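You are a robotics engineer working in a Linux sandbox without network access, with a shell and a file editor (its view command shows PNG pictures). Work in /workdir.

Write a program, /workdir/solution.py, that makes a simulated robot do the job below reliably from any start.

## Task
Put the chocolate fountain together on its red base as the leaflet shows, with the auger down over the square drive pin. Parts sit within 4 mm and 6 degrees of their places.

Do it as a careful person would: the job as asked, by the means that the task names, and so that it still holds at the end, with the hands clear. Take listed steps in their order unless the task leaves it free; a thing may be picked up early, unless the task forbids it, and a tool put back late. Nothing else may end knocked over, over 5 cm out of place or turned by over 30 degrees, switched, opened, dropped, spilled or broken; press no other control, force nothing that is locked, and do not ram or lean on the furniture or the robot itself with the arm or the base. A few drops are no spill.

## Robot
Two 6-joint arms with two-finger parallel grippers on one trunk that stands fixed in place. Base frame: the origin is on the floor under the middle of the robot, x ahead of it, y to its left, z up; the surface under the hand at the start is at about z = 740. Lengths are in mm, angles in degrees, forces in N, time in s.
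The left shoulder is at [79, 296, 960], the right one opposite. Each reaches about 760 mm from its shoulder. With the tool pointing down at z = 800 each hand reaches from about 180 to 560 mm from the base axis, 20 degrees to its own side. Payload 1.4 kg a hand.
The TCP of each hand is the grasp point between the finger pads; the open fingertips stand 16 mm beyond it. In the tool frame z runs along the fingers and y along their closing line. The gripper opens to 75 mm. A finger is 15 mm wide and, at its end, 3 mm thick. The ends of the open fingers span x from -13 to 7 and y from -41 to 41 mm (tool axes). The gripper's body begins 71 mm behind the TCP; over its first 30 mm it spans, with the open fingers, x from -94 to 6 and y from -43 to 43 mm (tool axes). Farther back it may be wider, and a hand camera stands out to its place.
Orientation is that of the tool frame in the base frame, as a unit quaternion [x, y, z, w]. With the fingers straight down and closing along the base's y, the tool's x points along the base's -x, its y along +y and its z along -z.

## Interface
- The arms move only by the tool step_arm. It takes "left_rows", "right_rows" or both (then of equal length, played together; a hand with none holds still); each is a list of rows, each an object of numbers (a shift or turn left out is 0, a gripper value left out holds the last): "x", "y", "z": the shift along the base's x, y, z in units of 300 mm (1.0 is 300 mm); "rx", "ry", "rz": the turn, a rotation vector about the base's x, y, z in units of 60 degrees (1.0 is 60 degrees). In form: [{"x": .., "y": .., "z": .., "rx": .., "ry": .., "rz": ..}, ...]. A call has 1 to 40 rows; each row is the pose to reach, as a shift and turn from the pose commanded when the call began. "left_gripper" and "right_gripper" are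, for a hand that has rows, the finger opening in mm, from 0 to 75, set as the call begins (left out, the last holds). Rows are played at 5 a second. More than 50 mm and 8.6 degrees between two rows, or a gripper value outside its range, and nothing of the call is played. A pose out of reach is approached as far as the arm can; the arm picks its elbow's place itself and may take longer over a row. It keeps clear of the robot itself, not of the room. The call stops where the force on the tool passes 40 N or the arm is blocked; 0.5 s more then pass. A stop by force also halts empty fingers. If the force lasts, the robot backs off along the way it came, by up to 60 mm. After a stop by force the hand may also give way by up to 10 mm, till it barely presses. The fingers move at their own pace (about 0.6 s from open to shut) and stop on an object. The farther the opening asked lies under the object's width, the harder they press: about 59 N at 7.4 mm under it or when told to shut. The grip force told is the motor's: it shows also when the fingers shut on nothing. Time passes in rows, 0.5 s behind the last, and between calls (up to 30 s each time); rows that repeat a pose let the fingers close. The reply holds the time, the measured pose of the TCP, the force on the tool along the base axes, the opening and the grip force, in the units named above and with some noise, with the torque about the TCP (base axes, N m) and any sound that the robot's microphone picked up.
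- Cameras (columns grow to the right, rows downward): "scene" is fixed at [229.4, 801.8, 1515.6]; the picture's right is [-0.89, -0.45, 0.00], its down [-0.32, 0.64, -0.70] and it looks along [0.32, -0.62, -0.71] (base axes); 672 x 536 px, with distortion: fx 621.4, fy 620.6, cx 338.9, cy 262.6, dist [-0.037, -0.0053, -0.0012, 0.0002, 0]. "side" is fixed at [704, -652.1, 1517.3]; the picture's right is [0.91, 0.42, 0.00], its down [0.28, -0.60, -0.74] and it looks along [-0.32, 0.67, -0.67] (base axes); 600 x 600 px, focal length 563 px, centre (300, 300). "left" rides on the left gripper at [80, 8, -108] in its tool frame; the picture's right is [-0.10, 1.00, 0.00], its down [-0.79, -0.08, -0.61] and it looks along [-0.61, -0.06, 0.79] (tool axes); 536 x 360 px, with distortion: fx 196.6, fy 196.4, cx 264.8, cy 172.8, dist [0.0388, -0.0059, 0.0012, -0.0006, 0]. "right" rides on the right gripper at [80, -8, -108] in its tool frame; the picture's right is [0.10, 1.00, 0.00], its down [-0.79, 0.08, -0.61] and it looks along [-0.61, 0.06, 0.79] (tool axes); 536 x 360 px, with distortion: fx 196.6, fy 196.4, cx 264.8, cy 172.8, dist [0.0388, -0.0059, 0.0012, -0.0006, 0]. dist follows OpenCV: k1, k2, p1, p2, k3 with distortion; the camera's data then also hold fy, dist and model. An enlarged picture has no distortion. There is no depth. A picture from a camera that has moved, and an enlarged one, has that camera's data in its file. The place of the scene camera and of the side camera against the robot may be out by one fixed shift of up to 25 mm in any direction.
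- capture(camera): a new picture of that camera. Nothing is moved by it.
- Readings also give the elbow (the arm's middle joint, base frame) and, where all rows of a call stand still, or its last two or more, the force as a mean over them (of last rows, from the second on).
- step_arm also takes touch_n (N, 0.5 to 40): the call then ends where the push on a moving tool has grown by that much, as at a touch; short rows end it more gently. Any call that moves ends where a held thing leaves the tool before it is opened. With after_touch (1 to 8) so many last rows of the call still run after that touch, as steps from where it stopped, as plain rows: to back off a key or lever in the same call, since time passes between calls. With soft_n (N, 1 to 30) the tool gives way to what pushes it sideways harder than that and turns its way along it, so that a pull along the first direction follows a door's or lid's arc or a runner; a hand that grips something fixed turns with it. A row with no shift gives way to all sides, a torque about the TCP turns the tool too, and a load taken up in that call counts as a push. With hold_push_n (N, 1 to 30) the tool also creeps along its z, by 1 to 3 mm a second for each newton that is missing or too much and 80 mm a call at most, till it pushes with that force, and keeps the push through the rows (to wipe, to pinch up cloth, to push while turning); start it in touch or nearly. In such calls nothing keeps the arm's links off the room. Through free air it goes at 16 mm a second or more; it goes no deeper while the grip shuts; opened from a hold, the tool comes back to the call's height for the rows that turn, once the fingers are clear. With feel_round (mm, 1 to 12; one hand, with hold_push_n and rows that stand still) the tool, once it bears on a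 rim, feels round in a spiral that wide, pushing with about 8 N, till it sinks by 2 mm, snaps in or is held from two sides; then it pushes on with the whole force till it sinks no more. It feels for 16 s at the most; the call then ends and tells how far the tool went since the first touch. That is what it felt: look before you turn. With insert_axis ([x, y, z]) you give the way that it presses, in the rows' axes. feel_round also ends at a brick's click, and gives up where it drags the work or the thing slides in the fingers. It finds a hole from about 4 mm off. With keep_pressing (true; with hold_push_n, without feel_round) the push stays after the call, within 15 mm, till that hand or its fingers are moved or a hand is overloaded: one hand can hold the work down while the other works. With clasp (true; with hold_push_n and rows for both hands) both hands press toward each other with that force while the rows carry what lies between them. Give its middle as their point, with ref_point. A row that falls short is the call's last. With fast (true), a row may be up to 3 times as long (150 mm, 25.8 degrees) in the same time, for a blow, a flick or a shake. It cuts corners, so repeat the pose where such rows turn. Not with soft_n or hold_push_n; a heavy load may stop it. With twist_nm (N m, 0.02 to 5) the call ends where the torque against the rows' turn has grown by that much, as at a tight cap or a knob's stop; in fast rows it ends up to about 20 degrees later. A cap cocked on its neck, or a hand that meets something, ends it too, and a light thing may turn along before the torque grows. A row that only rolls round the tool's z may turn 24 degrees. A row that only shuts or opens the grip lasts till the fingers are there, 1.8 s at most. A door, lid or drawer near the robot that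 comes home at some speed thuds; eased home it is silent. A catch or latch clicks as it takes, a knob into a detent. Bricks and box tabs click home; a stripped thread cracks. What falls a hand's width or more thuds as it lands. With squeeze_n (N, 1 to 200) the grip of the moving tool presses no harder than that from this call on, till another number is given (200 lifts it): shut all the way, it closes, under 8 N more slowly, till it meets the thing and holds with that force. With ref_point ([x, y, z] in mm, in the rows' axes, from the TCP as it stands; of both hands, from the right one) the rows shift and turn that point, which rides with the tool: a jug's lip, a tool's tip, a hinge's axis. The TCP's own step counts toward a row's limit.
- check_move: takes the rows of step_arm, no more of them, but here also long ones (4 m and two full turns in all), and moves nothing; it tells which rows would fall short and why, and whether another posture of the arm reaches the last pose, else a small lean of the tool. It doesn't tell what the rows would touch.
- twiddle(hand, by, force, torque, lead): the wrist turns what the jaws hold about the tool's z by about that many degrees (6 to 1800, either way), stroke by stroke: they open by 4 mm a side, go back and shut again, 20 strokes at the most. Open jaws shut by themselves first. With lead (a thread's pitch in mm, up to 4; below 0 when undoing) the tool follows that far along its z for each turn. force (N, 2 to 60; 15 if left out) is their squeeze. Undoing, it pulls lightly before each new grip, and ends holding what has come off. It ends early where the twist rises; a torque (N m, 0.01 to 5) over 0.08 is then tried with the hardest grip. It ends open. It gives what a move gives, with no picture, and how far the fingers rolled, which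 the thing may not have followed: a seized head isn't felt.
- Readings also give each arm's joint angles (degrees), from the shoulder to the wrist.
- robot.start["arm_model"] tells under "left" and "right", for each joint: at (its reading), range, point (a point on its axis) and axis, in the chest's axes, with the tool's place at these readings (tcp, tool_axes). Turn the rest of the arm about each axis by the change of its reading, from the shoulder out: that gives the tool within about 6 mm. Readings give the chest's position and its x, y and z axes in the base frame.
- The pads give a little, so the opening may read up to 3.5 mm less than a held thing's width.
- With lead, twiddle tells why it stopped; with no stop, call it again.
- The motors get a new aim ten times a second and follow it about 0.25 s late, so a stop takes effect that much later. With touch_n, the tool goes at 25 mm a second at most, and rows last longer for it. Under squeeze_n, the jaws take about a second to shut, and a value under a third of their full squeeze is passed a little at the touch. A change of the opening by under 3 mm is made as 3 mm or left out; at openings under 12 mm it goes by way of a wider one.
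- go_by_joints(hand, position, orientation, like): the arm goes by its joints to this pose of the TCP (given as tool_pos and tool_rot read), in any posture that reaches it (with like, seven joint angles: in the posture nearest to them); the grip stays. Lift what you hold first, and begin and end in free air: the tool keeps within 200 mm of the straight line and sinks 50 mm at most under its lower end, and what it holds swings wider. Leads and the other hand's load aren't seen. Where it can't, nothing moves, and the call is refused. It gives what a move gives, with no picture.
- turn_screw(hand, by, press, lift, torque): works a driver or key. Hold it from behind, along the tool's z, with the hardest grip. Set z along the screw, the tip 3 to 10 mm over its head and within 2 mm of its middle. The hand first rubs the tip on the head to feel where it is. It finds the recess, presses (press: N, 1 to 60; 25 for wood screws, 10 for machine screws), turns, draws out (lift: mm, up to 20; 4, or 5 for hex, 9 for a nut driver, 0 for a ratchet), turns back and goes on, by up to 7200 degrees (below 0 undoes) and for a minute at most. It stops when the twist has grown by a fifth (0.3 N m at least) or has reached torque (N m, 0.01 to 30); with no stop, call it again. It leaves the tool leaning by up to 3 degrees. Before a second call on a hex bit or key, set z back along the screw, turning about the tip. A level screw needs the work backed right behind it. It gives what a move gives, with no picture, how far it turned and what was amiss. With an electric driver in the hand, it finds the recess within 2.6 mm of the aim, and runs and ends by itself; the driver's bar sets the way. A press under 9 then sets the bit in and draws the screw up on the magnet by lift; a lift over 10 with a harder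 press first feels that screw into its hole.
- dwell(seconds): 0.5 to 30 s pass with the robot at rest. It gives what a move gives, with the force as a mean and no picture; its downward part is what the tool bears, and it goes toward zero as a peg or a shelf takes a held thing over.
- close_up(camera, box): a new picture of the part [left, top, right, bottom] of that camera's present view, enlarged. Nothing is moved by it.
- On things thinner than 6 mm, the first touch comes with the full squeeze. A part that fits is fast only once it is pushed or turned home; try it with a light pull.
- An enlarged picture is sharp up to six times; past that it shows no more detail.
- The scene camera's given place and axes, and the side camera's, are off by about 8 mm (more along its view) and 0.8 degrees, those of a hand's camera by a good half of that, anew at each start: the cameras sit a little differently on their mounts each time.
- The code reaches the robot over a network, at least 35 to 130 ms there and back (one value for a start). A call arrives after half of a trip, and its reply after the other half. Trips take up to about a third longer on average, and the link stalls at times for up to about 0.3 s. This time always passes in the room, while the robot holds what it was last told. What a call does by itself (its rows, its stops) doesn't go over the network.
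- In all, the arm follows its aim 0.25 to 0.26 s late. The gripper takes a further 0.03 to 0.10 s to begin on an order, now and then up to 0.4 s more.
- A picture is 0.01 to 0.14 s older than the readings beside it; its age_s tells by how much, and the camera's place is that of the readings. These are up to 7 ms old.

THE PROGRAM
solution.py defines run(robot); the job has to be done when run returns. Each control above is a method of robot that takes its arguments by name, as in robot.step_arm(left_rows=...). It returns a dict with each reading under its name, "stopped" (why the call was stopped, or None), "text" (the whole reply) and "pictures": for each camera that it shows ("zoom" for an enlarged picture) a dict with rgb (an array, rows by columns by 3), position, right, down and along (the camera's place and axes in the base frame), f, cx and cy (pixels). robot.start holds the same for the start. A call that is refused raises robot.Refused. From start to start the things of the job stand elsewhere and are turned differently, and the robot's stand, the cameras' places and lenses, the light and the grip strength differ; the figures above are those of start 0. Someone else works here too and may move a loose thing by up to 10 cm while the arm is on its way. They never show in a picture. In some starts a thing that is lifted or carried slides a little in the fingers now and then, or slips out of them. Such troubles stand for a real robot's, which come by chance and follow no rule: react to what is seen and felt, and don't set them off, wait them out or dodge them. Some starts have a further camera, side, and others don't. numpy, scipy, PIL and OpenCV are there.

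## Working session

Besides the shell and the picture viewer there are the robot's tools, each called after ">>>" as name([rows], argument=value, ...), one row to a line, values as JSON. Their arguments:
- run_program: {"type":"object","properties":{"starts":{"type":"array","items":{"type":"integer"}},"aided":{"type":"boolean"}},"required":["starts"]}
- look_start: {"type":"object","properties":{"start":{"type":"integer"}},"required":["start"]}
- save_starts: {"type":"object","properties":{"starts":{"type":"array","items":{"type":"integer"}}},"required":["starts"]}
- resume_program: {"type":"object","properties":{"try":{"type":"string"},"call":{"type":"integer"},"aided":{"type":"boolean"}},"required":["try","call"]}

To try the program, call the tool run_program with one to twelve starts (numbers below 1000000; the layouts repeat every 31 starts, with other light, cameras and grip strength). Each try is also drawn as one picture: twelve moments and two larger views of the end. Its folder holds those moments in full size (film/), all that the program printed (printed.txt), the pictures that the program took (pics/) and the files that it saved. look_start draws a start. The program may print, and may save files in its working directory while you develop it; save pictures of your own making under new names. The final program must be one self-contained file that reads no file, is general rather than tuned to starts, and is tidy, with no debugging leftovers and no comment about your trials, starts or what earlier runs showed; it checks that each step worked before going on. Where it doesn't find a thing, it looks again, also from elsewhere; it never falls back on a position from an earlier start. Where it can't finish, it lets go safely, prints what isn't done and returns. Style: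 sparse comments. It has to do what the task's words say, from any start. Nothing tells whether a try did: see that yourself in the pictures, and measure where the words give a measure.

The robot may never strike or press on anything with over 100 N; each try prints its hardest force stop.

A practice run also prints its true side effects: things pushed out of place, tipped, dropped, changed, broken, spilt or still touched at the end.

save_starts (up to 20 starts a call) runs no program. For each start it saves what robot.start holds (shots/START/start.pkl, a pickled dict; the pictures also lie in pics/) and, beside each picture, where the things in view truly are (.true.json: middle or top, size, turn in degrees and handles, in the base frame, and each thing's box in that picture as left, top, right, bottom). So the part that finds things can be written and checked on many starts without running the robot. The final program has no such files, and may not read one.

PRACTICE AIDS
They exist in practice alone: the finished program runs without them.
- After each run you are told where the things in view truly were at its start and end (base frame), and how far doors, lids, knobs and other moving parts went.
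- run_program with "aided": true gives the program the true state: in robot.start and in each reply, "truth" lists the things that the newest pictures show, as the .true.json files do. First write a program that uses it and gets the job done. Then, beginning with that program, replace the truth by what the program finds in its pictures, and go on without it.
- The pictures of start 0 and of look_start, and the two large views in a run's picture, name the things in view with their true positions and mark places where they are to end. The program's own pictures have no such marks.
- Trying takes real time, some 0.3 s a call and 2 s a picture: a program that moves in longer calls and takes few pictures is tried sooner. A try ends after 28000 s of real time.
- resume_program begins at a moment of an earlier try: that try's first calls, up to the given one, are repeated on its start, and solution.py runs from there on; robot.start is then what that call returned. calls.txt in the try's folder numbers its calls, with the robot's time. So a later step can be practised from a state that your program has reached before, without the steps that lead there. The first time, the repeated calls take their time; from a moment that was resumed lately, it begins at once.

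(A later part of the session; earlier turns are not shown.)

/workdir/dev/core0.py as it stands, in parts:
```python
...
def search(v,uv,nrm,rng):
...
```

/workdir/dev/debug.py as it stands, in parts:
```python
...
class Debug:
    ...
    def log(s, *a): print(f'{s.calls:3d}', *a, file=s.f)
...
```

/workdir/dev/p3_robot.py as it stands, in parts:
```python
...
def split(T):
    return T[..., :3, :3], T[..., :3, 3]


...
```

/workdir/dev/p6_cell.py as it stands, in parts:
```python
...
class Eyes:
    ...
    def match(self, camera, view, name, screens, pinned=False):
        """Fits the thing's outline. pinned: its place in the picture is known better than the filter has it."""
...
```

```bash
cd /workdir/dev; cat p1_shapes.py p4_belief.py ed.py
```

```text
"""Builds the chocolate fountain in the leaflet's order.

Outlines of the known parts are fitted to the cameras' pictures. One Kalman filter joins the fits: it holds the
places of the parts and the errors of the arms and cameras. Lengths are in mm, angles in radians.
"""
import copy
import functools
import itertools
from collections import Counter, namedtuple

import cv2
import numpy as np
from scipy.sparse.csgraph import dijkstra
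from scipy.spatial import ConvexHull, cKDTree
from scipy.spatial.distance import cdist
from scipy.spatial.transform import Rotation

DEG = np.pi / 180
ORIGIN, UP = np.zeros(3), np.array([0.0, 0.0, 1.0])
TABLE_Z = 740.0


def turn(vector):
    return cv2.Rodrigues(np.asarray(vector, float))[0]


def turn_vector(R):
    return Rotation.from_matrix(R).as_rotvec()


def length(v):
    return np.linalg.norm(v, axis=-1)


def unit(v):
    return v / np.maximum(length(v), 1e-12)[..., None]


def skew(v):
    return np.array([[0, -v[2], v[1]], [v[2], 0, -v[0]], [-v[1], v[0], 0]])


def wrap(angle, period=2 * np.pi):
    return (angle + period / 2) % period - period / 2


def righting(axis, goal=UP):
    """The least turn that takes axis to goal, as a rotation vector."""
    normal = np.cross(axis, goal)
    return unit(normal) * np.arctan2(length(normal), axis @ goal)


# ---------------------------------------------------------------- shapes

class Lathe:
    """A solid of revolution, from its section (radius, height, is a crease), counter-clockwise."""
    period = 0.0

    def __init__(self, *section):
        section = np.array(section, float)
        self.line, self.crease = section[:, :2], section[:, 2] > 0
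        self.run = np.roll(self.line, -1, 0) - self.line
        self.normal = unit(self.run[:, ::-1] * [1, -1])
        self.radius, self.height = self.line.max(0)
        self.middle = UP * self.height / 2
        self.size = np.hypot(self.radius, self.height / 2)
        air = cv2.fillPoly(np.ones((300, 180), np.uint8), [np.int32(np.round(self.line + [0, 70]))], 0)
        self.gaps = cv2.distanceTransform(air, cv2.DIST_L2, cv2.DIST_MASK_PRECISE)

    def distance(self, points):
        r, z = np.hypot(points[..., 0], points[..., 1]) + 0.5, points[..., 2] + 70.5
        return self.gaps[np.clip(z, 0, 299).astype(int), np.minimum(r, 179).astype(int)]

    def balls(self):
        """Small balls strewn over the surface."""
        heights = np.linspace(0, self.height, 2 + int(self.height / 20))
        section = [(np.flatnonzero(self.gaps[int(z) + 70] == 0).max(), z) for z in heights]
        a = np.linspace(0, 2 * np.pi, 8 + int(self.radius / 6), endpoint=False)
        return np.array([(r * np.cos(b), r * np.sin(b), z, 2) for r, z in section for b in a])

    def candidates(self, eye, step):
        away, bearing = max(np.hypot(*eye[:2]), 1e-6), np.arctan2(eye[1], eye[0])
        found = []
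        for i, (r, z) in enumerate(self.line):
            if r > 0:
                count = max(8, int(2 * np.pi * r / step))
                a = (np.arange(count) + 0.5) * 2 * np.pi / count
                pair = self.normal[[i, i - 1]]
                if not self.crease[i]:
                    facing = pair[:, :1] * (away * np.cos(a) - r) + pair[:, 1:] * (eye[2] - z)
                    a = a[facing[0] * facing[1] < 0]
                c, s, n = np.cos(a + bearing), np.sin(a + bearing), unit(pair.sum(0))
                found.append(np.array([r * c, r * s, z + 0 * c, -s, c, 0 * c, n[0] * c, n[0] * s, n[1] + 0 * c]).T)
            nr, nz = self.normal[i]
            graze = (r - nz * (eye[2] - z) / nr) / away if nr > 0.05 else 1
            if abs(graze) < 1:
                count = max(1, int(length(self.run[i]) / step))
                rz = self.line[i] + (np.arange(count)[:, None] + 0.5) / count * self.run[i]
                for a in bearing + np.arccos(graze) * np.array([1, -1]):
                    spoke = np.array([[np.cos(a), np.sin(a), 0], UP])
                    rest = np.r_[unit(self.run[i]) @ spoke, self.normal[i] @ spoke]
                    found.append(np.hstack([rz @ spoke, np.tile(rest, (count, 1))]))
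        return np.vstack(found)

    def edges(self, eye, step):
        """Points and tangents of the creases and outlines that are seen from eye."""
        found = self.candidates(eye, step)
        found = found[~self.hides(found[:, :3] + 0.25 * found[:, 6:], eye)]
        return found[:, :3], found[:, 3:6]

    def hides(self, points, eye):
        ray, far = unit(eye - points), length(eye - points)[:, None]
        rise = np.where(np.abs(self.run[:, 1]) < 0.01, 0.01, self.run[:, 1])
        slope = self.run[:, 0] / rise
        r0, r1 = self.line[:, 0] + slope * (points[:, 2:] - self.line[:, 1]), slope * ray[:, 2:]
        a = (ray[:, :2] ** 2).sum(1, keepdims=True) - r1 ** 2
        b = (points[:, :2] * ray[:, :2]).sum(1, keepdims=True) - r0 * r1
        square = b * b - a * ((points[:, :2] ** 2).sum(1, keepdims=True) - r0 ** 2)
        root, a = np.sqrt(np.maximum(square, 0)), np.where(np.abs(a) < 1e-12, 1e-12, a)
        hit = np.zeros(len(points), bool)
        for t in ((-b - root) / a, (-b + root) / a):
            along = (points[:, 2:] + t * ray[:, 2:] - self.line[:, 1]) / rise
            hit |= ((square > 0) & (t > 0.05) & (t < far) & (along >= 0) & (along <= 1)).any(1)
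        return hit


class Auger(Lathe):
    """A shaft with a right-handed flight that starts on the x axis, square to the socket."""
    period = 2 * np.pi
    PITCH, FIRST, LAST = 28.0, 26.0, 138.0

    def __init__(self):
        super().__init__((0, 0, 0), (8.5, 0, 1), (8.5, 21, 1), (5, 24, 0), (5, 142, 0), (3, 146, 1), (0, 146, 0))
        self.radius = 13.2

    def flight(self, z):
        return np.interp(z, [124, self.LAST], [self.radius, 6.5])

    def candidates(self, eye, step):
        z = np.arange(self.FIRST, self.LAST, step * self.PITCH / 88)
        a = 2 * np.pi * (z - self.FIRST) / self.PITCH
        spoke = np.c_[np.cos(a), np.sin(a), 0 * a]
        rim = spoke * self.flight(z)[:, None] + z[:, None] * UP
        tangent = unit(np.gradient(rim, axis=0))
        flights = [np.hstack([rim + side * UP, tangent, spoke + side * UP]) for side in (1, -1)]
        return np.vstack([super().candidates(eye, step)] + flights)

    def hides(self, points, eye):
        ray = unit(eye - points)
        near = np.maximum(-(points[:, :2] * ray[:, :2]).sum(1) / np.maximum(1 - ray[:, 2] ** 2, 1e-3) - 22, 0)
        path = points[:, None] + ray[:, None] * (near[:, None] + np.arange(0.4, 44, 0.8))[..., None]
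        x, y, z = np.moveaxis(path, -1, 0)
        over = wrap(z - self.FIRST - np.arctan2(y, x) * self.PITCH / (2 * np.pi), self.PITCH)
        inside = (np.abs(over) < 1) & (np.hypot(x, y) < self.flight(z - over)) & (z > self.FIRST) & (z < self.LAST)
        return super().hides(points, eye) | inside.any(1)


class Block:
    """A convex solid, from its corners."""

    def __init__(self, corners, period=2 * np.pi):
        self.corners, self.period = np.array(corners, float), period
        hull = ConvexHull(self.corners)
        self.planes = hull.equations
        self.middle = self.corners.mean(0)
        self.size = length(self.corners - self.middle).max()
        self.creases = [(np.delete(face, k), [i, j]) for i, face in enumerate(hull.simplices)
                        for k, j in enumerate(hull.neighbors[i])
                        if i < j and self.planes[i, :3] @ self.planes[j, :3] < 0.99]

    def distance(self, points):
        return (points @ self.planes[:, :3].T + self.planes[:, 3]).max(-1)

    def edges(self, eye, step):
        facing = self.planes @ np.r_[eye, 1] > 0
        return strokes([self.corners[ends] for ends, faces in self.creases if facing[faces].any()], step)

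    def hides(self, points, eye):
        start, end = points @ self.planes[:, :3].T + self.planes[:, 3], self.planes @ np.r_[eye, 1]
        cross = start / np.where(np.abs(start - end) < 1e-9, 1e-9, start - end)
        enter, leave = np.where(start > end, cross, 0).max(1), np.where(start <= end, cross, 1).min(1)
        return np.maximum(enter, 0) < np.minimum(leave, 1)


class Wire:
    """Bare line segments."""
    period = 2 * np.pi

    def __init__(self, segments):
        self.segments = np.array(segments, float)
        self.middle = self.segments.mean((0, 1))
        self.size = length(self.segments - self.middle).max()

    def edges(self, eye, step):
        return strokes(self.segments, step)


def strokes(segments, step):
    points, tangents = [np.zeros((0, 3))], [np.zeros((0, 3))]
    for a, b in segments:
        count = max(1, int(length(b - a) / step))
        points.append(a + (np.arange(count)[:, None] + 0.5) / count * (b - a))
        tangents.append(np.tile(unit(b - a), (count, 1)))
    return np.vstack(points), np.vstack(tangents)


def box(xs, ys, zs):
    return list(itertools.product(xs, ys, zs))


SHAPES = {
    'base': Lathe((0, 0, 0), (79.8, 0, 1), (80, 6.3, 1), (78.9, 6.3, 0), (78.9, 48.2, 0), (75.9, 57, 0), (73.1, 64.5, 0),
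                  (71.3, 67.1, 0), (68, 69.5, 0), (8, 69.5, 1), (8, 90.8, 1), (6.8, 91.9, 1), (0, 91.9, 0)),
    'pin': Block(box((-3.5, 3.5), (-3.5, 3.5), (92, 106)) + box((-1.8, 1.8), (-1.8, 1.8), (110,)), np.pi / 2),
    'bowl': Lathe((8.4, 0, 1), (73, 0, 0), (76.9, 1, 0), (80.2, 5.5, 0), (96.7, 37.6, 0), (100.85, 38.45, 1),
                  (100.9, 40, 1), (94.3, 40, 1), (79, 7, 0), (75, 4, 0), (14.1, 4, 1), (14.1, 14.6, 0), (12, 18, 1),
                  (8.4, 18, 1)),
    'auger': Auger(),
    'long tube': Lathe((14.7, 0, 1), (18, 0, 1), (18, 57, 1), (22, 60, 1), (22, 62, 1), (18, 62, 1), (18, 103, 1),
                       (16.5, 105, 1), (14.7, 105, 1)),
    'large tier': Lathe((67, 0, 0), (70, 0, 1), (65.6, 6.9, 0), (57.7, 14.7, 0), (48, 20.5, 0), (36.6, 24.4, 0),
                        (22, 26, 1), (22, 40, 1), (18.5, 40, 1), (18.5, 23.6, 1), (47, 18, 0)),
    'short tube': Lathe((18.5, 0, 1), (22, 0, 1), (22, 16, 1), (18, 18, 1), (18, 37, 1), (22, 40, 1), (22, 42, 1),
                        (18, 42, 1), (18, 74, 1), (16.5, 76, 1), (14.7, 76, 1), (14.7, 14, 1), (18.5, 14, 1)),
    'small tier': Lathe((47, 0, 0), (50, 0, 1), (47.1, 6.4, 0), (42.9, 12.2, 0), (37.4, 17.1, 0), (30.8, 20.5, 0),
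                        (22, 22, 1), (22, 36, 1), (18.5, 36, 1), (18.5, 19.8, 1), (36, 15, 0)),
    'crown': Lathe((18.5, 0, 1), (22, 0, 1), (22, 14, 0), (28, 22, 0), (28, 31, 1), (24.9, 31, 1), (24.9, 24, 1),
                   (14.7, 16, 1), (14.7, 12, 1), (18.5, 12, 1)),
    'peg block': Block(box((-34.7, 34.7), (-34.7, 34.7), (0.6, 11.7)), np.pi / 2),
    'leaflet': Block(box((-96, -94), (-210, 210), (8,)) + box((55.5, 57.5), (-210, 210), (263,))),
}
SOLIDS = {
    **SHAPES,
    'base': Lathe((0, 0, 0), (82, 0, 0), (82, 55, 0), (70, 70, 0), (8, 70, 0), (8, 110, 0), (0, 110, 0)),
    'auger': Lathe((0, 0, 0), (13.2, 0, 0), (13.2, 128, 0), (4, 146, 0), (0, 146, 0)),
    'peg block': Block(box((-35, 35), (-35, 35), (0, 12)) + box((-4, 4), (-4, 4), (30,))),
    'leaflet': Block(box((-98, 98), (-210, 210), (0,)) + box((52, 98), (-210, 210), (266,))),
}


# ---------------------------------------------------------------- the filter

def inverse(T):
    return np.linalg.inv(T)


def adjoint(T):
    R, t = split(T)
    return np.block([[R, skew(t) @ R], [0 * R, R]])


def doubt(shift, degrees):
    """A covariance from standard deviations of shift and turn."""
    return np.diag(np.r_[np.ones(3) * shift, np.ones(3) * degrees * DEG] ** 2)


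def narrowed(spread, rates, sigma):
    """The covariance once rates @ state is known to within sigma."""
    cross = spread @ rates.T
    return spread - cross @ np.linalg.solve(rates @ cross + sigma ** 2 * np.eye(len(rates)), cross.T)


class Belief:
    """A Kalman filter over a tree of frames. A frame's error is a shift and a turn along its own axes."""

    def __init__(self):
        self.parent, self.nominal, self.basis, self.slot = {}, {}, {}, {}
        self.x, self.P = np.zeros(0), np.zeros((0, 0))

    def put(self, name, parent, pose, spread):
        if name not in self.slot:
            self.slot[name] = slice(len(self.x), len(self.x) + 6)
            self.x, self.P = np.pad(self.x, (0, 6)), np.pad(self.P, (0, 6))
        slot = self.slot[name]
        self.parent[name], self.nominal[name], self.basis[name] = parent, pose, np.eye(6)
        self.x[slot] = self.P[slot] = self.P[:, slot] = 0
        self.loosen(name, spread)

    def loosen(self, name, spread):
        self.P[self.slot[name], self.slot[name]] += spread

    def spin(self, name, angle):
        """Turns the frame about its z axis under what stands on it, and leaves that turn in doubt."""
        slot, R = self.slot[name], turn(UP * angle)
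        back = adjoint(frame(R.T))
        self.nominal[name] = self.nominal[name] @ frame(R)
        for child in [other for other, parent in self.parent.items() if parent == name]:
            self.nominal[child] = frame(R.T) @ self.nominal[child]
        self.x[slot], self.P[slot] = back @ self.x[slot], back @ self.P[slot]
        self.P[:, slot] = self.P[:, slot] @ back.T
        self.loosen(name, doubt(0, (0, 0, 8)))

    def local(self, name):
        error = self.basis[name] @ self.x[self.slot[name]]
        return self.nominal[name] @ frame(turn(error[3:]), error[:3])

    def pose(self, name):
        return np.eye(4) if name is None else self.pose(self.parent[name]) @ self.local(name)

    def rates(self, name):
        rates = np.zeros((6, len(self.x)))
        while name is not None:
            rates[:, self.slot[name]] = adjoint(self.pose(name)) @ self.basis[name]
            name = self.parent[name]
        return rates

    def relative(self, viewer, name, point):
        """The frame as the viewer has it, and how a point of it shifts and turns with the state."""
        A, B = self.pose(viewer), self.pose(name)
        at = frame(A[:3, :3], B[:3, :3] @ point + B[:3, 3])
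        return inverse(A) @ B, adjoint(inverse(at)) @ (self.rates(name) - self.rates(viewer))

    def expect(self, viewer, name, point):
        T, rates = self.relative(viewer, name, point)
        return T, rates @ self.P @ rates.T

    def fuse(self, camera, name, shape, fit, focal):
        middle = fit.R @ shape.middle + fit.t
        pixel = length(middle) / focal
        floor = doubt(0.12 + 0.15 * pixel, 0.15 + (0.06 + 0.15 * pixel) / shape.size / DEG)
        floor[:3, :3] += np.outer(middle, middle) * (0.001 + (0.1 + 0.2 * pixel) / shape.size) ** 2
        soften = np.linalg.inv(np.eye(6) + fit.information @ floor)
        firmness, start = soften @ fit.information, self.x.copy()
        for _ in range(3):
            T, rates = self.relative(camera, name, shape.middle)
            pull = soften @ fit.pull + firmness @ (difference(shape, fit.R, fit.t, *split(T)) + rates @ (self.x - start))
            gain = self.P @ rates.T @ np.linalg.inv(np.eye(6) + firmness @ rates @ self.P @ rates.T)
            self.x = start + gain @ pull
        self.P = self.P - gain @ firmness @ rates @ self.P
        self.P = (self.P + self.P.T) / 2
def sub(f,a,b):
    s=open(f).read(); assert s.count(a)==1,(f,a,s.count(a)); open(f,'w').write(s.replace(a,b))
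```

```bash
cd /workdir/dev; cat debug.py; ls ../runs; du -sh ../runs; df -h /workdir | tail -1; grep -n "=====" ../runs/018_start90/log.txt | head -30
```

```text
import os, time, traceback, pickle
np.set_printoptions(precision=1, suppress=True, linewidth=200)
TRUE = {'fountain base':'base','fountain bowl':'bowl','long tower tube':'long tube','short tower tube':'short tube','large fountain tier':'large tier','small fountain tier':'small tier','fountain crown':'crown','fountain auger':'auger','peg block':'peg block','fountain leaflet':'leaflet'}
class Debug:
    def start(s, robot):
        s.f = open('log.txt', 'w', buffering=1); s.n = 0; s.fits = []; s.truth = {}; s.calls = 0; os.makedirs('dbg', exist_ok=True); s.t0 = time.process_time()
        s.note(robot.start); s.rec = open('moves.pkl', 'wb'); pickle.dump((0, 'start', {}, {a: b for a, b in robot.start.items() if a != 'pictures'}), s.rec)
        class Spy:
            start, Refused = robot.start, robot.Refused
            def __getattr__(_, k):
                def call(**kw):
                    s.calls += 1
                    r = s.note(getattr(robot, k)(**kw))
                    if 'left_tool_pos' in r: pickle.dump((s.calls, k, kw, {a: b for a, b in r.items() if a != 'pictures'}), s.rec); s.rec.flush()
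                    return r
                return call
        return Spy()
    def note(s, r):
        for t in r.get('truth') or []:
            n = TRUE.get(t['name'], t['name']); old = s.truth.get(n); s.truth[n] = t
            if old and s.f and (np.abs(np.array(old['centre']) - t['centre']).max() > 1.5 or abs(old.get('tilt', 0) - t.get('tilt', 0)) > 1) and n in SHAPES: s.log('   TRUE', n, t['centre'], t['foot_top_z'], 'tilt', t['tilt'], 'yaw', t['yaw'])
        return r
    def log(s, *a): print(f'{s.calls:3d}', *a, file=s.f)
    def keep(s, cell, camera, view, name=None):
        d = {k: v for k, v in cell.__dict__.items() if k not in ('robot', 'lens', 'belief', 'reply', 'taken')}
        v = dict(png=cv2.imencode('.png', view.rgb)[1], f=view.f, cx=view.centre[0] + .5, cy=view.centre[1] + .5, position=view.p, right=view.R[:, 0], down=view.R[:, 1], along=view.R[:, 2])
        pickle.dump(dict(cell=d, belief=cell.belief.__dict__, camera=camera, view=v, name=name, truth=s.truth), open(f'dbg/{s.n:03d}.pkl', 'wb'))
    def fit(s, cell, camera, view, name, fit, share, ok): s.fits.append((name, fit, share, ok))
    def picture(s, cell, camera, view):
        im = np.ascontiguousarray(view.rgb[:, :, ::-1]).copy(); scr = cell.screens(camera)
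        for name, f, share, ok in s.fits:
            P, _ = outline(view, SHAPES[name], f.R, f.t, [x for o in scr if o != name for x in scr[o]], 6)
            for u in view.pixels(P @ f.R.T + f.t).round().astype(int): im[u[1], u[0]:u[0] + 2] = (0, 255, 255) if ok else (255, 0, 255)
        if camera in HANDS: im = im[::-1, ::-1]
        cv2.imwrite(f'dbg/{s.n:03d}.jpg', im, [cv2.IMWRITE_JPEG_QUALITY, 88])
        s.log(f'pic {s.n} {camera} x{view.f / cell.lens[camera].f:.1f}', ' '.join(f"{'' if ok else '!'}{''.join(w[:2] for w in n.split())}{f.support * 100:.0f}/{share * 100:.0f}/s{f.strain:.0f}n{f.news:.0f}" for n, f, share, ok in s.fits))
        s.n += 1; s.fits = []
    def move(s, cell, hand, start, poses, options, r):
        e = cell.read[hand][:3, 3] - poses[-1][:3, 3]; a = turn_vector(cell.read[hand][:3, :3] @ poses[-1][:3, :3].T) / DEG
        s.log(f' mv {hand[0]} {len(poses)}r', poses[-1][:3, 3] - start[:3, 3], 'err', e, a, 'F', np.array(r[hand + '_ft_force']).round().astype(int), 'st', cell.stretch(hand)[:3] + poses[-1][:3, 3] - start[:3, 3], 'op', r[hand + '_opening'], *(['STOP', r['stopped']] if r['stopped'] else []), *[w for w in r['text'].split('\n') if 'sound' in w.lower() or 'heard' in w.lower()])
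    def route(s, cell, hand, route):
        g, k = cell.space(hand).check(route, cell.load(hand)); s.log(f' route {hand[0]} {len(route)} gap {g.min():.0f} slack {k.min():.0f}')
    def state(s, cell, what):
        o = []
        for n in sorted(cell.known):
            T = cell.pose(n); t = s.truth.get(n)
            o.append(f"{n} {T[:3, 3].round().astype(int) if not t else np.r_[(T[:3, :3] @ SHAPES[n].middle + T[:3, 3])[:2] - t['centre'][:2], T[2, 3] - t['foot_top_z'][0]]}" + (f" yaw {np.arctan2(T[1, 0], T[0, 0]) / DEG:.1f}" if SHAPES[n].period else ''))
        s.log('STATE', what, f'cpu {time.process_time() - s.t0:.0f}', '; '.join(o), '| err', *[np.r_[cell.place(h) - cell.read[h][:3, 3], turn_vector(cell.error(h)[:3, :3]) / DEG] for h in HANDS])
    def inhand(s, cell, hand):
        n = cell.held[hand]; T = cell.belief.local(n); s.log('inhand', T[:3, 3], 'tilt', np.round([np.arctan2(-T[0, 2], -T[2, 2]) / DEG, np.arcsin(T[1, 2]) / DEG], 1), 'spin', round(np.arctan2(T[1, 0], T[1, 1]) / DEG, 1))
    def offset(s, cell, name, seat, more=''):
        T = cell.pose(name); S = cell.belief.expect('base', name, ORIGIN)[1]
        s.log('  off', T[:3, 3] - seat[:3, 3], 'rot', turn_vector(T[:3, :3] @ seat[:3, :3].T) / DEG, 'sd', np.round(np.sqrt(np.diag(S))[:3], 2).tolist(), more)
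DBG = Debug()
_run = run
def run(robot):
    spy = DBG.start(robot)
    try: _run(spy)
    except Exception:
        DBG.log(traceback.format_exc()); print(traceback.format_exc()[-600:])
    DBG.log('END cpu', round(time.process_time() - DBG.t0))
010_start11
010_start13
010_start19
010_start27
010_start4
010_start8
011_start0
011_start10
011_start12
011_start13
011_start15
011_start19
011_start21
011_start27
011_start3
011_start6
011_start7
011_start8
012_start1
012_start11
012_start14
012_start16
012_start17
012_start18
012_start2
012_start3
012_start4
012_start5
012_start7
012_start9
013_start11
013_start2
013_start20
013_start22
013_start23
013_start24
013_start26
013_start29
013_start30
013_start9
015_start11
015_start2
015_start22
016_start40
016_start51
016_start54
016_start57
016_start59
016_start65
017_start28
017_start34
017_start40
017_start52
017_start53
017_start55
017_start71
017_start82
017_start85
017_start88
018_start62
018_start63
018_start64
018_start66
018_start67
018_start68
018_start69
018_start72
018_start74
018_start77
018_start79
018_start90
9.9G	../runs
/dev/vda        252G   12G   70G  15% /
38: 24 ===== bowl None
68: 49 ===== bowl left
159:102 ===== auger None
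168:110 ===== auger None
199:136 ===== auger left
286:193 ===== auger left
368:243 ===== long tube None
401:271 ===== long tube left
532:337 ===== large tier None
566:366 ===== large tier right
698:443 ===== short tube None
732:472 ===== short tube left
836:531 ===== small tier None
858:549 ===== small tier None
890:577 ===== small tier left
977:626 ===== crown None
1005:649 ===== crown left
```

```bash
cd /workdir/dev; cat p5_plan.py
```

```text
# ---------------------------------------------------------------- planning

# tips: height of the fingertips on the part; width: across the grip; tilts: least, best and most tilt of the hand;
# support: what it sits on; seat, mouth, over: height of its foot above the table when it sits, when the close fit
# begins, and when it just clears the fountain
Part = namedtuple('Part', 'tips width tilts support seat mouth over')
PARTS = {
    'bowl': Part(5.8, 28, (15, 30, 40), 'base', 70, 92, 110),
    'auger': Part(62, 26, (45, 55, 88), 'pin', 92, 110, 110),
    'long tube': Part(67, 36, (45, 52, 80), 'bowl', 74, 92, 238),
    'large tier': Part(28, 44, (40, 50, 60), 'long tube', 114, 155.4, 238),
    'short tube': Part(46, 36, (35, 48, 70), 'long tube', 165, 179, 238),
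    'small tier': Part(24, 44, (30, 45, 60), 'short tube', 189, 221.2, 241),
    'crown': Part(12, 56, (30, 45, 55), 'short tube', 229, 241, 241),
}
# for a part that can topple: the tilt at which it lies, and holds on it (height on its axis, width there)
TOPPLED = {
    'auger': (90, [(5, 17), (10, 17)]),
    'long tube': (86.2, [(82, 36), (36, 36)]),
    'short tube': (90, [(60, 36), (8, 44)]),
    'crown': (74.7, [(26, 56), (4, 44)]),
}
TIP, PAD = np.array([6.5, 0, 16]), np.array([0, 0, 12])
# where the hand starts from: so far back, up, and back along its fingers
WAYS_IN = np.array([(60, 50, 0), (25, 70, 0), (80, 20, 0)])
WAYS_DOWN = np.array([(0, 0, 75)])
HOVER = 35
SPINS = np.arange(0, 360, 5) * DEG
Plan = namedtuple('Plan', 'score hand grip way opening width rescue', defaults=(None,) * 6)


class Space:
    """What one arm has to keep clear of. Tool poses are true ones; error leads from the read pose to them.

    Up to the height unknown above the table, there may be things whose places aren't known.
    tried: the tool poses of the grips so far.
    """

    def __init__(self, hand, error, things, others=None, unknown=0, tried=()):
        self.hand, self.things, self.others, self.unknown, self.tried = hand, things, others, unknown, tried
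        self.undo = inverse(error)

    def among(self, things):
        other = copy.copy(self)
        other.things = things
        return other

    def without(self, *names):
        return self.among({name: T for name, T in self.things.items() if name not in names})

    def gap(self, balls, table=True):
        centres, radii = balls[..., :3], balls[..., 3]
        low = centres[..., 2] - radii - TABLE_Z * table
        gaps = np.maximum(low - self.unknown * (centres[..., 0] > 150), np.minimum(low, 16)) + radii
        for solid in STAND:
            gaps = np.minimum(gaps, solid.distance(centres))
        for name, T in self.things.items():
            local = (centres - T[:3, 3]) @ T[:3, :3]
            gaps = np.minimum(gaps, SOLIDS[name].distance(local))
            if name == 'leaflet':
                gaps = np.minimum(gaps, 110 - local[..., 0])
        if self.others is not None:
            apart = cdist(centres.reshape(-1, 3), self.others[:, :3]) - self.others[:, 3]
            gaps = np.minimum(gaps, apart.min(1).reshape(gaps.shape) - 15)
        return (gaps - radii).min(-1)

    def posture(self, T):
        return Posture(self.hand, T @ self.undo)

    def balls(self, T, extra=None):
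        balls = hand_balls(self.hand) if extra is None else np.vstack([hand_balls(self.hand), extra])
        posture = self.posture(T)
        arm = carry_balls(frame(t=carry(T, WRIST[None])[..., 0, :] - posture.wrist), posture.balls())
        return np.concatenate([carry_balls(T, balls), arm], -2)

    def check(self, T, extra=None):
        """The least gap to anything, and the joints' room to their limits in degrees."""
        return self.gap(self.balls(T, extra)), self.posture(T).slack / DEG


def about_z(angles):
    angles = np.asarray(angles)
    return Rotation.from_rotvec(angles.reshape(-1, 1) * UP).as_matrix().reshape(angles.shape + (3, 3))


def toppled(T):
    return T[2, 2] < 0.7


def resting(name, degrees):
    """The part on the table with its top tilted that far towards x, and its middle over the origin."""
    (r, z), tilt = SOLIDS[name].line.T, degrees * DEG
    return frame(turn([0, tilt, 0]), [-SHAPES[name].middle[2] * np.sin(tilt), 0, max(r * np.sin(tilt) - z * np.cos(tilt))])


def fallen_poses(name):
    """The ways in which a part may have come to rest, with its middle over the origin."""
    upright = [resting(name, degrees) for degrees in (0, 180)]
    if name in TOPPLED:
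        slanting = frame(about_z(np.arange(0, 360, 4) * DEG)) @ resting(name, TOPPLED[name][0])
    else:
        slanting = [frame(about_z(spin)) @ resting(name, degrees) for spin in SPINS[::4] for degrees in (8, 16, 24)]
    if name == 'auger':
        return (np.array([upright[0], *slanting])[:, None] @ frame(about_z(SPINS[::12]))).reshape(-1, 4, 4)
    return np.array([*upright, *slanting])


def grips(name, spins, tilts, span=38):
    """Tool poses in the part's frame, with its axis across the ends of the finger pads.

    On the auger the pads cover that span, with a turn of the flight in its middle, so that three turns bear.
    """
    R = aim(spins, tilts)
    tip, ahead = R @ TIP, np.cross(R[..., 1], UP)
    beyond, height = np.interp(tilts, [0, 45 * DEG], [-5, 2.5]), PARTS[name].tips
    if name == 'auger':
        sunk = np.maximum(span * (1.25 * np.sin(tilts) - np.cos(tilts)) - 17, 4)
        beyond, flight = sunk * np.sin(tilts), Auger.FIRST + Auger.PITCH * (spins / (2 * np.pi) + 0.25)
        height = height + (flight - height - sunk * np.cos(tilts) - span / 2) % (Auger.PITCH / 2)
    return frame(R, (height - tip[..., 2])[..., None] * UP + (beyond - dot(tip, ahead))[..., None] * ahead)


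def snug(name):
    """The opening with which the fingers come down on a toppled part."""
    return min(2 * SHAPES[name].radius + 10, WIDE_OPEN)


def backed_off(T, way):
    back, up, along = way
    return moved(T, up * UP - back * unit(np.cross(T[..., :3, 1], UP)) - along * T[..., :3, 2])


def comfort(gap, slack):
    """Zero for a roomy pose, lower for a tight one, minus infinity for one that can't be had."""
    score = -(np.maximum(28 - gap, 0) / 10) ** 2 - (np.maximum(20 - slack, 0) / 10) ** 2
    return np.where((gap > 6) & (slack > 1), score, -np.inf)


def strain(space, T):
    angles = space.posture(T).angles
    return (angles[..., 4] / (35 * DEG)) ** 2 + (angles[..., 5] / (90 * DEG)) ** 2


def seat_scores(space, foot, rise, T):
    """Rates tool poses T that hold a part at foot, for the way down by rise and the retreat."""
    scores = np.full(T.shape[:-2], -np.inf)
    keep = space.posture(T).slack > 0
    if keep.any():
        T = T[keep]
        poses = np.stack([T, moved(T, UP * rise / 2), moved(T, UP * rise), backed_off(T, WAYS_IN[1])])
        gap, slack = space.check(poses)
        under = [name for name, pose in space.things.items() if length(pose[:2, 3] - foot[:2]) < 15]
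        gap = np.minimum(gap, space.without(*under).gap(carry_balls(poses, finger_balls(WIDE_OPEN)), False))
        scores[keep] = comfort(gap.min(0), slack.min(0)) - strain(space, T)
    return scores


def grip_scores(space, name, T, ways, opening):
    """Rates tool poses T that grip the part, for each of the ways there."""
    scores, fingers = np.full(T.shape[:-2] + (len(ways),), -np.inf), finger_balls(opening)
    lowest = carry(T, np.vstack(on_both_fingers(FINGER_EDGE, opening)))[..., 2].min(-1)
    keep = (space.posture(T).slack > 0) & (lowest > TABLE_Z + 0.5)
    T = T[keep]
    stale = sum(2 * np.exp(-(length(turn_vector(T[:, :3, :3] @ old[:3, :3].T)) / (12 * DEG)) ** 2
                           - (length(T[:, :3, 3] - old[:3, 3]) / 30) ** 2) for old in space.tried if keep.any())
    for k, way in enumerate(ways if keep.any() else ()):
        poses = np.stack([T, moved(T, HOVER * UP), backed_off(T, way / 2), backed_off(T, way)])
        gap, slack = space.check(poses)
        gap = np.minimum(gap, space.without(name).gap(carry_balls(poses, fingers), False) + 3)
        gap[-1] = np.minimum(gap[-1], space.gap(carry_balls(poses[-1], fingers)) + 5)
        scores[keep, k] = comfort(gap.min(0), slack.min(0)) - strain(space, T) - stale - 0.2 * k
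    return scores


class Grips:
    """Grips that one hand might take on a part where it is, with their scores. The rows differ in spin."""
    SPINS = np.arange(0, 360, 7.5)[:, None] * DEG

    def __init__(self, space, name, options, costs, width, rescue=False):
        self.space, self.options, pose = space.without(name), options, space.things[name]
        self.ways, opening = (WAYS_DOWN, snug(name)) if toppled(pose) else (WAYS_IN, WIDE_OPEN)
        self.plan = Plan(-np.inf, space.hand, None, None, opening, width, rescue)
        self.scores = grip_scores(space, name, pose @ options, self.ways, opening) - costs[:, None]

    @classmethod
    def usual(cls, space, name, least_tilt):
        _, best, most = PARTS[name].tilts
        tilts, spans = np.array(list(itertools.product(range(least_tilt, most + 1, 4),
                                                       (38, 31, 25) if name == 'auger' else (38,)))).T
        costs = ((tilts - best) / 25) ** 2 + ((38 - spans) / 5) ** 2
        return cls(space, name, grips(name, cls.SPINS, tilts * DEG, spans), costs, PARTS[name].width)

    @classmethod
    def makeshift(cls, space, name, height, width):
        """Grips that are only good for laying a toppled part down elsewhere."""
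        tilts = np.arange(50, 147, 6)
        R = np.hstack([turn([flip, 0, 0]) @ aim(cls.SPINS, tilts * DEG) for flip in (0, np.pi)])
        return cls(space, name, frame(R, height * UP - R @ PAD), np.tile((tilts - 90) / 40, 2) ** 2, width, True)

    def best(self, rate):
        """The best of them, with the scores that rate gives for the other end of the carry."""
        if not np.isfinite(self.scores).any():
            return self.plan
        scores = self.scores + rate()[..., None]
        i, j, k = np.unravel_index(scores.argmax(), scores.shape)
        return self.plan._replace(score=scores.max(), grip=self.options[i, j], way=self.ways[k])

    def to_stand(self, foot, rise):
        return self.best(lambda: seat_scores(self.space, foot, rise, moved(self.options[::2], foot)).max(0))

    def to_pin(self, foot, rise):
        quarters = self.space.things.get('pin', np.eye(4))[:3, :3] @ about_z(np.arange(4) * np.pi / 2)
        return self.best(lambda: np.max([seat_scores(self.space, foot, rise, frame(R, foot) @ self.options)
                                         for R in quarters], 0))

    def to_lay(self, beds, onward):
        return self.best(lambda: np.minimum(seat_scores(self.space, ORIGIN, HOVER, beds[:, None] @ self.options[0]),
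                                            onward[:, None]).max(0))


def best_plan(plans):
    return max(plans, key=lambda plan: plan.score, default=Plan(-np.inf))


def plan_fitting(spaces, things, name):
    """The best hand and grip to take the part to the fountain, once those before it are there."""
    part, base = PARTS[name], things['base'][:3, 3]
    earlier = itertools.takewhile(lambda other: other != name, PARTS)
    things = {**things, **{other: frame(t=base + UP * PARTS[other].seat) for other in earlier}}
    carry_to = Grips.to_pin if name == 'auger' else Grips.to_stand
    return best_plan(carry_to(Grips.usual(space.among(things), name, part.tilts[0]), base + UP * part.seat,
                              part.over - part.seat + HOVER) for space in spaces)


def table_grid(corners):
    grid = np.array(box(np.arange(200, 800, 40), np.arange(-350, 650, 40), [TABLE_Z]))
    sides = ConvexHull(corners).equations
    grid = grid[(grid[:, :2] @ sides[:, :2].T + sides[:, 2]).max(1) < 0]
    return np.vstack([grid, np.c_[corners, np.full(len(corners), TABLE_Z)]])


def room_scores(space, name, poses):
    gaps = space.without(name).gap(carry_balls(poses, SOLIDS[name].balls()), False)
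    return np.where(gaps > 18, -(np.maximum(45 - gaps, 0) / 15) ** 2, -np.inf)


def free_spots(spaces, things, name, corners):
    """Free places on the table between the corners, with scores for their room and for fitting the part from there."""
    grid, spots = table_grid(corners), []
    for spot, room in zip(grid, room_scores(spaces[0].among(things), name, frame(t=grid))):
        if np.isfinite(room):
            onward = plan_fitting(spaces, {**things, name: frame(t=spot)}, name).score if 'base' in things else 0
            spots.append((spot, max(onward, -30) + room))
    return spots


def free_beds(spaces, name, corners):
    """The best poses to lay the part in, and their scores for room and for taking the usual grip there."""
    beds = (frame(about_z(SPINS[::3]), table_grid(corners)[:, None]) @ resting(name, TOPPLED[name][0])).reshape(-1, 4, 4)
    tools = beds @ grips(name, np.zeros(1), np.full(1, min(57, PARTS[name].tilts[2]) * DEG))
    scores = room_scores(spaces[0], name, beds) + np.max(
        [grip_scores(space.without(name), name, tools, WAYS_DOWN, snug(name))[:, 0] for space in spaces], 0)
    best = np.argsort(-scores)[:250]
    return beds[best], scores[best]


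def plan_relay(spaces, things, name, spots):
    """The best grip to move the part to one of the spots. Its score is that of the harder of the two carries."""
    best = Plan(-np.inf)
    options = [Grips.usual(space.among(things), name, 45 if name == 'auger' else 14) for space in spaces]
    for spot, onward in sorted(spots, key=lambda s: -s[1]):
        for option in options if onward > best.score else ():
            plan = option.to_stand(spot, HOVER)
            best = best_plan([best, plan._replace(score=min(plan.score, onward))])
    return best


def plan_rescue(spaces, name, corners):
    """The best grip to lay a toppled part down where it can be gripped as usual."""
    beds = free_beds(spaces, name, corners)
    return best_plan(Grips.makeshift(space, name, *hold).to_lay(*beds) for space in spaces for hold in TOPPLED[name][1])


def sweep(hand, start, goal, pace):
    """Poses from start to goal, swinging round the arm's first joint."""
    a, b = bearing_from(MOUNT[hand], np.array([start, goal])[:, :3, 3])
    A, B = (frame(turn(-UP * angle)) @ moved(T, -MOUNT[hand]) for angle, T in ((a, start), (b, goal)))
    shift, twist = B[:3, 3] - A[:3, 3], turn_vector(B[:3, :3] @ A[:3, :3].T)
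    far = np.hypot(length(shift), (b - a) * max(A[0, 3], B[0, 3]))
    count = int(max(far / pace, (abs(b - a) + length(twist)) / (5.5 * DEG))) + 1
    share = np.arange(1, count + 1)[:, None] / count
    return frame(about_z(a + share[:, 0] * (b - a)), MOUNT[hand]) @ frame(
        Rotation.from_rotvec(share * twist).as_matrix() @ A[:3, :3], A[:3, 3] + share * shift)


def waypoints(hand, ends):
    """Tool poses above the two ends and nearer to the arm, then some strewn round the ends at random."""
    bearings, radii = bearing_from(MOUNT[hand], ends[:, :3, 3]), length((ends[:, :3, 3] - MOUNT[hand])[:, :2])
    axes, heights = about_z(-bearings) @ ends[:, :3, :3], ends[:, 2, 3] - MOUNT[hand][2]
    poses = [frame(turn(UP * bearings[k]), MOUNT[hand]) @ frame(axes[posed], [reach, 0, heights.max() + rise])
             for k in (0, 1) for posed in (k, 1 - k) for rise in (0, 45, 90, 140, 200, 270)
             for reach in {radii[k], max(radii.min() - 90, 260), max(radii.min() - 200, 260)}]
    random = np.random.default_rng(0)
    for T, size in itertools.product(ends, np.geomspace(25, 140, 60)):
        shift = random.normal(size=3) * size
        poses.append(frame(turn(random.normal(size=3) * size / 9 * DEG) @ T[:3, :3],
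                           T[:3, 3] + [*shift[:2], abs(shift[2]) + size / 2]))
    return np.array(poses)


def plan_route(space, start, goal, extra, pace):
    """A short and roomy way between two tool poses, or None. Legs are checked once a shortest way uses them."""
    def toll(gap, slack):
        return (np.maximum(45 - gap, 0) / 10) ** 2 + (np.maximum(10 - slack, 0) / 4) ** 2

    nodes = np.concatenate([[start, goal], waypoints(space.hand, np.array([start, goal]))])
    gaps, slacks = space.check(nodes, extra)
    keep = (gaps > 17) & (slacks > 4) | (np.arange(len(nodes)) < 2)
    nodes, gaps, slacks = nodes[keep], gaps[keep], slacks[keep]
    costs = cdist(nodes[:, :3, 3], nodes[:, :3, 3]) / pace + toll(gaps, slacks) + 2
    legs, checked = {}, np.full(costs.shape, np.inf)
    while True:
        total, before = dijkstra(costs if len(legs) < 600 else checked, indices=0, return_predecessors=True)
        if not np.isfinite(total[1]):
            return None
        way = [(before[1], 1)]
        while way[0][0]:
            way.insert(0, (before[way[0][0]], way[0][0]))
        if all(leg in legs for leg in way):
            return np.concatenate([legs[leg] for leg in way])
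        for i, j in set(way) - set(legs):
            legs[i, j] = sweep(space.hand, nodes[i], nodes[j], pace)
            gap, slack = space.check(legs[i, j], extra)
            free = gap.min() > min(17, gaps[i], gaps[j]) - 2 and slack.min() > min(3, slacks[i], slacks[j]) - 1
            costs[i, j] = checked[i, j] = len(gap) + toll(gap, slack).sum() + 2 if free else np.inf


def lookouts(space, point, distance, elevation, room):
    """Tool poses that have the point in the free half of the hand camera's picture, the best first."""
    ahead = bearing_from(MOUNT[space.hand], point)
    swing, far, pitch = (values.ravel() for values in np.meshgrid(
        np.arange(-75, 76, 15), distance * np.array([0.8, 1, 1.2, 1.45, 1.8]), elevation + np.arange(-10, 31, 10)))
    bearing = ahead + swing * DEG
    R = aim(bearing, np.maximum(70 - pitch, 8) * DEG)
    T = frame(R, point - far[:, None] * aim(bearing, (90 - pitch) * DEG)[..., 2] - R @ CAMERA_AT)
    gap, slack = space.check(T, finger_balls(WIDE_OPEN))
    cost = (swing / 50) ** 2 + (np.log(far / distance) / 0.3) ** 2 + ((pitch - elevation) / 20) ** 2
    return [T[k] for k in np.argsort(cost) if gap[k] > room and slack[k] > 8]
```

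```bash
cd /workdir/dev; cat > own.py <<'EOF'
import glob,re,sys
ab={'bowl':'bo','auger':'au','long tube':'lotu','large tier':'lati','short tube':'shtu','small tier':'smti','crown':'cr'}
for f in sorted(glob.glob(f'/workdir/runs/{sys.argv[1]}*/log.txt')):
    name=hand=None; L=open(f).read().split('\n'); n=0
    for i,l in enumerate(L):
        m=re.search(r'===== (.*) (\w+)$',l)
        if m: name,hand=m.groups()
        m=re.search(r' pic \d+ (\w+) x\S+ ?(.*)',l)
        if m and hand==m.group(1):
            n+=1
            toks=m.group(2).split()
            if not any(re.match(ab[name]+r'\d',t) for t in toks):
                print(f.split('/')[-2],name,'|',l.strip(),'|',L[i+1].strip()[:90])
EOF
python3 own.py 01[78] | cut -c1-250 | head -70
```

```text
017_start28 auger | 157 pic 60 left x1.6 !au21/76/s4n9 le61/55/s3n8 | 157 pic 61 scene x3.0 bo71/72/s1n5 !au19/31/s3n6 shtu70/96/s1n2
017_start28 auger | 159 pic 64 left x1.6 !au20/76/s2n11 le62/56/s1n5 | 160  mv l 1r [ 0. -0.  2.] err [ 1.2 -0.4 -3.3] [ 0.1  0.2 -0.2] F [0 0 0] st [ 1.  -1.3  
018_start64 bowl | 61 pic 23 left x1.0 !bo53/87/s9n15 !au31/36/s4n4 le92/25/s1n6 !pebl18/44/s4n2 | 61 pic 24 scene x3.2 bo64/66/s2n15 ba55/93/s2n6 lotu73/47/s1n3 pebl76/17/s1n2 shtu71/47/s0
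018_start90 auger | 144 pic 48 left x1.5 !au23/91/s5n10 le75/60/s4n8 lotu82/34/s1n2 | 144 pic 49 scene x3.4 bo70/63/s1n5 ba67/21/s0n1 !au43/51/s6n9 shtu74/61/s1n2
018_start90 auger | 149 pic 51 left x1.5 bo78/21/s3n5 !au31/91/s6n11 le78/60/s3n4 lotu78/37/s2n1 | 149 pic 52 scene x3.7 bo75/63/s1n5 ba69/21/s0n1 !au50/38/s7n8 shtu78/40/s1n2
018_start90 auger | 166 pic 54 left x1.5 bo66/46/s2n11 !au32/85/s5n10 le76/55/s2n5 | 166 pic 55 scene x4.2 bo76/63/s1n5 ba68/20/s1n1 !au40/34/s5n9
018_start90 auger | 168 pic 57 left x1.5 bo65/47/s3n9 !au31/85/s4n12 le75/55/s1n3 | 169  mv l 1r [-0. -0.  2.] err [-0.9  0.6 -1.7] [ 0.1  0.4 -0.1] F [ 0  0 -1] st [ 0.1 -3.
```

```bash
cd /workdir/dev; cat > opch.py <<'EOF'
import glob,re,sys
for f in sorted(glob.glob(f'/workdir/runs/{sys.argv[1]}*/log.txt')):
    L=open(f).read().split('\n'); held=False; out=[]; name=None
    for i,l in enumerate(L):
        m=re.search(r'===== (.*) (\w+)$',l)
        if m: name=m.group(1)
        m=re.search(r' mv (\w) .* op ([\d.]+)',l)
        if m:
            h,op=m.group(1),float(m.group(2))
            if not held: last=(h,op)
            elif h==last[0]:
                if op>ops[-1]+5 or op<8:
                    held=False
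                    if max(ops)-min(ops)>0.8: out.append((name,ops[0],min(ops),max(ops),round(max(abs(a-b) for a,b in zip(ops,ops[1:])),1)))
                else: ops.append(op)
        if 'inhand' in l and not held: held=True; ops=[last[1]]
    print(f.split('/')[-2],out)
EOF
python3 opch.py 01[678]
```

```text
016_start40 []
016_start51 [('short tube', 34.6, 33.7, 34.6, 0.9)]
016_start54 []
016_start57 []
016_start59 []
016_start65 []
017_start28 [('auger', 21.8, 16.8, 21.8, 4.2)]
017_start34 []
017_start40 []
017_start52 []
017_start53 []
017_start55 []
017_start71 []
017_start82 []
017_start85 []
017_start88 []
018_start62 []
018_start63 []
018_start64 []
018_start66 []
018_start67 []
018_start68 []
018_start69 []
018_start72 [('auger', 24.6, 24.6, 25.5, 0.9)]
018_start74 []
018_start77 []
018_start79 []
018_start90 [('auger', 23.6, 20.5, 23.6, 2.3)]
```

```bash
cd /workdir/dev; grep -n "=====\|TROUBLE" ../runs/018_start68/log.txt | head -40; awk '/===== large tier/{c++} c>=2 && c<=3' ../runs/018_start68/log.txt | grep -v " mv " | cut -c1-190 | head -60
```

```text
120: 69 ===== bowl None
151: 95 ===== bowl left
243:147 ===== auger None
252:155 ===== auger None
287:184 ===== auger left
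356:227 ===== long tube None
388:253 ===== long tube left
518:320 ===== large tier None
552:348 ===== large tier left
611:377 TROUBLE the fountain is not seen 
623:384 ===== large tier left
680:413 TROUBLE the fountain is not seen 
692:420 ===== large tier left
816:488 ===== short tube None
888:540 ===== short tube None
920:567 ===== short tube left
1028:628 ===== short tube None
1123:696 ===== small tier None
1157:725 ===== small tier left
1265:791 ===== crown None
1297:818 ===== crown left
1374:867 ===== crown None
348 ===== large tier left
348 spin score -2.6
348  route l 23 gap 42 slack 25
349    TRUE large tier [531.0, 153.0, 1033.0] [1013.0, 1054.0] tilt 0 yaw -68.0
352 pic 129 left x2.1 lati69/100/s0n16 le86/36/s1n6
352 pic 130 scene x3.5 bo91/25/s1n2 lati64/79/s3n11 au77/45/s1n5 lotu82/38/s0n5 !pebl73/54/s5n1
352   off [  1.8  -2.5 158.5] rot [-0.   0.4 -0.4] sd [0.46, 0.83, 0.39] misfit 79.27
353    TRUE large tier [529.0, 156.0, 1011.0] [990.0, 1032.0] tilt 0 yaw -68.0
359 pic 131 left x2.1 lati71/100/s0n16 le87/32/s1n4
359 pic 132 scene x3.9 bo90/24/s1n2 lati74/78/s2n10 au78/26/s1n5 lotu83/38/s1n5 !pebl73/54/s6n1
359   off [  1.2   1.  137. ] rot [-0.1  0.3 -0.4] sd [0.43, 0.77, 0.38] misfit 68.52
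361    TRUE large tier [532.0, 156.0, 1013.0] [992.0, 1033.0] tilt 1 yaw -68.0
362    TRUE large tier [531.0, 157.0, 1005.0] [984.0, 1025.0] tilt 0 yaw -68.0
363    TRUE large tier [531.0, 157.0, 1007.0] [986.0, 1027.0] tilt 0 yaw -68.0
364    TRUE large tier [531.0, 156.0, 997.0] [976.0, 1018.0] tilt 1 yaw -67.0
364   off [  1.3  -0.4 124.2] rot [-0.3  0.  -0.2] sd [0.65, 0.91, 0.62] lag -0.4
365    TRUE large tier [530.0, 158.0, 986.0] [966.0, 1006.0] tilt 0 yaw -67.0
365   off [  0.7   0.6 112.7] rot [0.1 0.  0.1] sd [0.7, 0.95, 0.67] lag 0.2
366    TRUE large tier [532.0, 157.0, 976.0] [955.0, 996.0] tilt 0 yaw -67.0
366   off [  2.3   0.4 102.1] rot [ 0.1 -0.1  0. ] sd [0.75, 0.98, 0.72] lag 1.6
367    TRUE large tier [531.0, 158.0, 963.0] [942.0, 983.0] tilt 0 yaw -67.0
367   off [ 1.5  0.6 89.1] rot [ 0.1 -0.1  0. ] sd [0.8, 1.02, 0.77] lag 0.2
368    TRUE large tier [530.0, 157.0, 951.0] [931.0, 972.0] tilt 1 yaw -67.0
368   off [ 1.1  0.5 77.7] rot [-0.1 -0.2  0. ] sd [0.85, 1.05, 0.82] lag 0.8
369    TRUE large tier [530.0, 157.0, 941.0] [920.0, 961.0] tilt 0 yaw -67.0
369   off [ 0.7  0.1 67.3] rot [-0.   0.2 -0.1] sd [0.89, 1.08, 0.86] lag -0.0
370    TRUE large tier [531.0, 157.0, 935.0] [914.0, 955.0] tilt 0 yaw -67.0
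370   off [ 1.  -0.6 61.9] rot [-0.   0.  -0.2] sd [0.93, 1.11, 0.89] lag 0.1
371    TRUE large tier [531.0, 157.0, 932.0] [911.0, 952.0] tilt 0 yaw -67.0
371   off [ 1.4  0.9 58.4] rot [-0.1 -0.1 -0.1] sd [0.96, 1.13, 0.92] lag 0.0
372    TRUE large tier [531.0, 157.0, 930.0] [909.0, 951.0] tilt 0 yaw -67.0
372   off [ 1.9  0.2 56.7] rot [-0.1 -0.1 -0.1] sd [0.97, 1.14, 0.93] lag 0.8
373    TRUE large tier [532.0, 159.0, 928.0] [907.0, 948.0] tilt 0 yaw -67.0
373   off [ 2.1  1.1 54.1] rot [0.3 0.  0.5] sd [1.0, 1.17, 0.96] lag 0.6
374    TRUE large tier [530.0, 157.0, 924.0] [904.0, 944.0] tilt 0 yaw -67.0
374   off [ 0.9  0.  50.9] rot [ 0.  -0.1 -0. ] sd [1.03, 1.19, 0.99] lag -0.3
377 pic 133 left x2.1 lati68/95/s0n16
377 pic 134 scene x6.0 lati81/54/s1n14
377   off [ 1.4  0.5 49.7] rot [-0.2 -0.1 -0.1] sd [0.47, 0.98, 0.56] misfit 24.83
377 TROUBLE the fountain is not seen 
378    TRUE large tier [528.0, 157.0, 928.0] [907.0, 949.0] tilt 1 yaw -67.0
379    TRUE large tier [531.0, 156.0, 942.0] [922.0, 963.0] tilt 0 yaw -67.0
380    TRUE large tier [531.0, 156.0, 954.0] [933.0, 975.0] tilt 1 yaw -67.0
381    TRUE large tier [531.0, 156.0, 966.0] [945.0, 987.0] tilt 1 yaw -67.0
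382    TRUE large tier [532.0, 156.0, 978.0] [956.0, 999.0] tilt 1 yaw -67.0
384 pic 135 scene x1.0 le74/96/s2n1 bo70/25/s0n0 lati92/77/s2n3 smti56/100/s0n0 lotu69/36/s0n1 shtu64/68/s0n0 !pebl64/54/s0n0
384 ===== large tier left
384 spin score -2.8
384  route l 3 gap 29 slack 52
385    TRUE large tier [530.0, 156.0, 1035.0] [1014.0, 1055.0] tilt 1 yaw -67.0
388 pic 136 left x2.1 lati69/100/s0n16 le87/35/s1n6
388 pic 137 scene x3.5 bo90/25/s1n1 lati63/78/s2n10 au80/45/s0n6 lotu81/38/s0n5 !pebl71/54/s6n1
388   off [  1.3   0.3 160.3] rot [-0.4 -0.1 -0.5] sd [0.49, 0.91, 0.42] misfit 80.15
389    TRUE large tier [529.0, 157.0, 1011.0] [990.0, 1032.0] tilt 1 yaw -67.0
395 pic 138 left x2.1 lati68/100/s0n16 le86/32/s1n5
395 pic 139 scene x3.8 bo89/25/s0n2 lati74/78/s2n10 au78/27/s0n5 lotu83/38/s0n5 !pebl71/54/s6n1
395   off [  2.6   0.4 138. ] rot [-0.4 -0.  -0.6] sd [0.45, 0.84, 0.41] misfit 69.00
397    TRUE large tier [531.0, 156.0, 1009.0] [988.0, 1030.0] tilt 1 yaw -67.0
400    TRUE large tier [530.0, 158.0, 997.0] [977.0, 1018.0] tilt 0 yaw -67.0
400   off [  0.5   0.9 124.5] rot [-0.   0.1 -0.2] sd [0.66, 0.97, 0.63] lag -1.4
```

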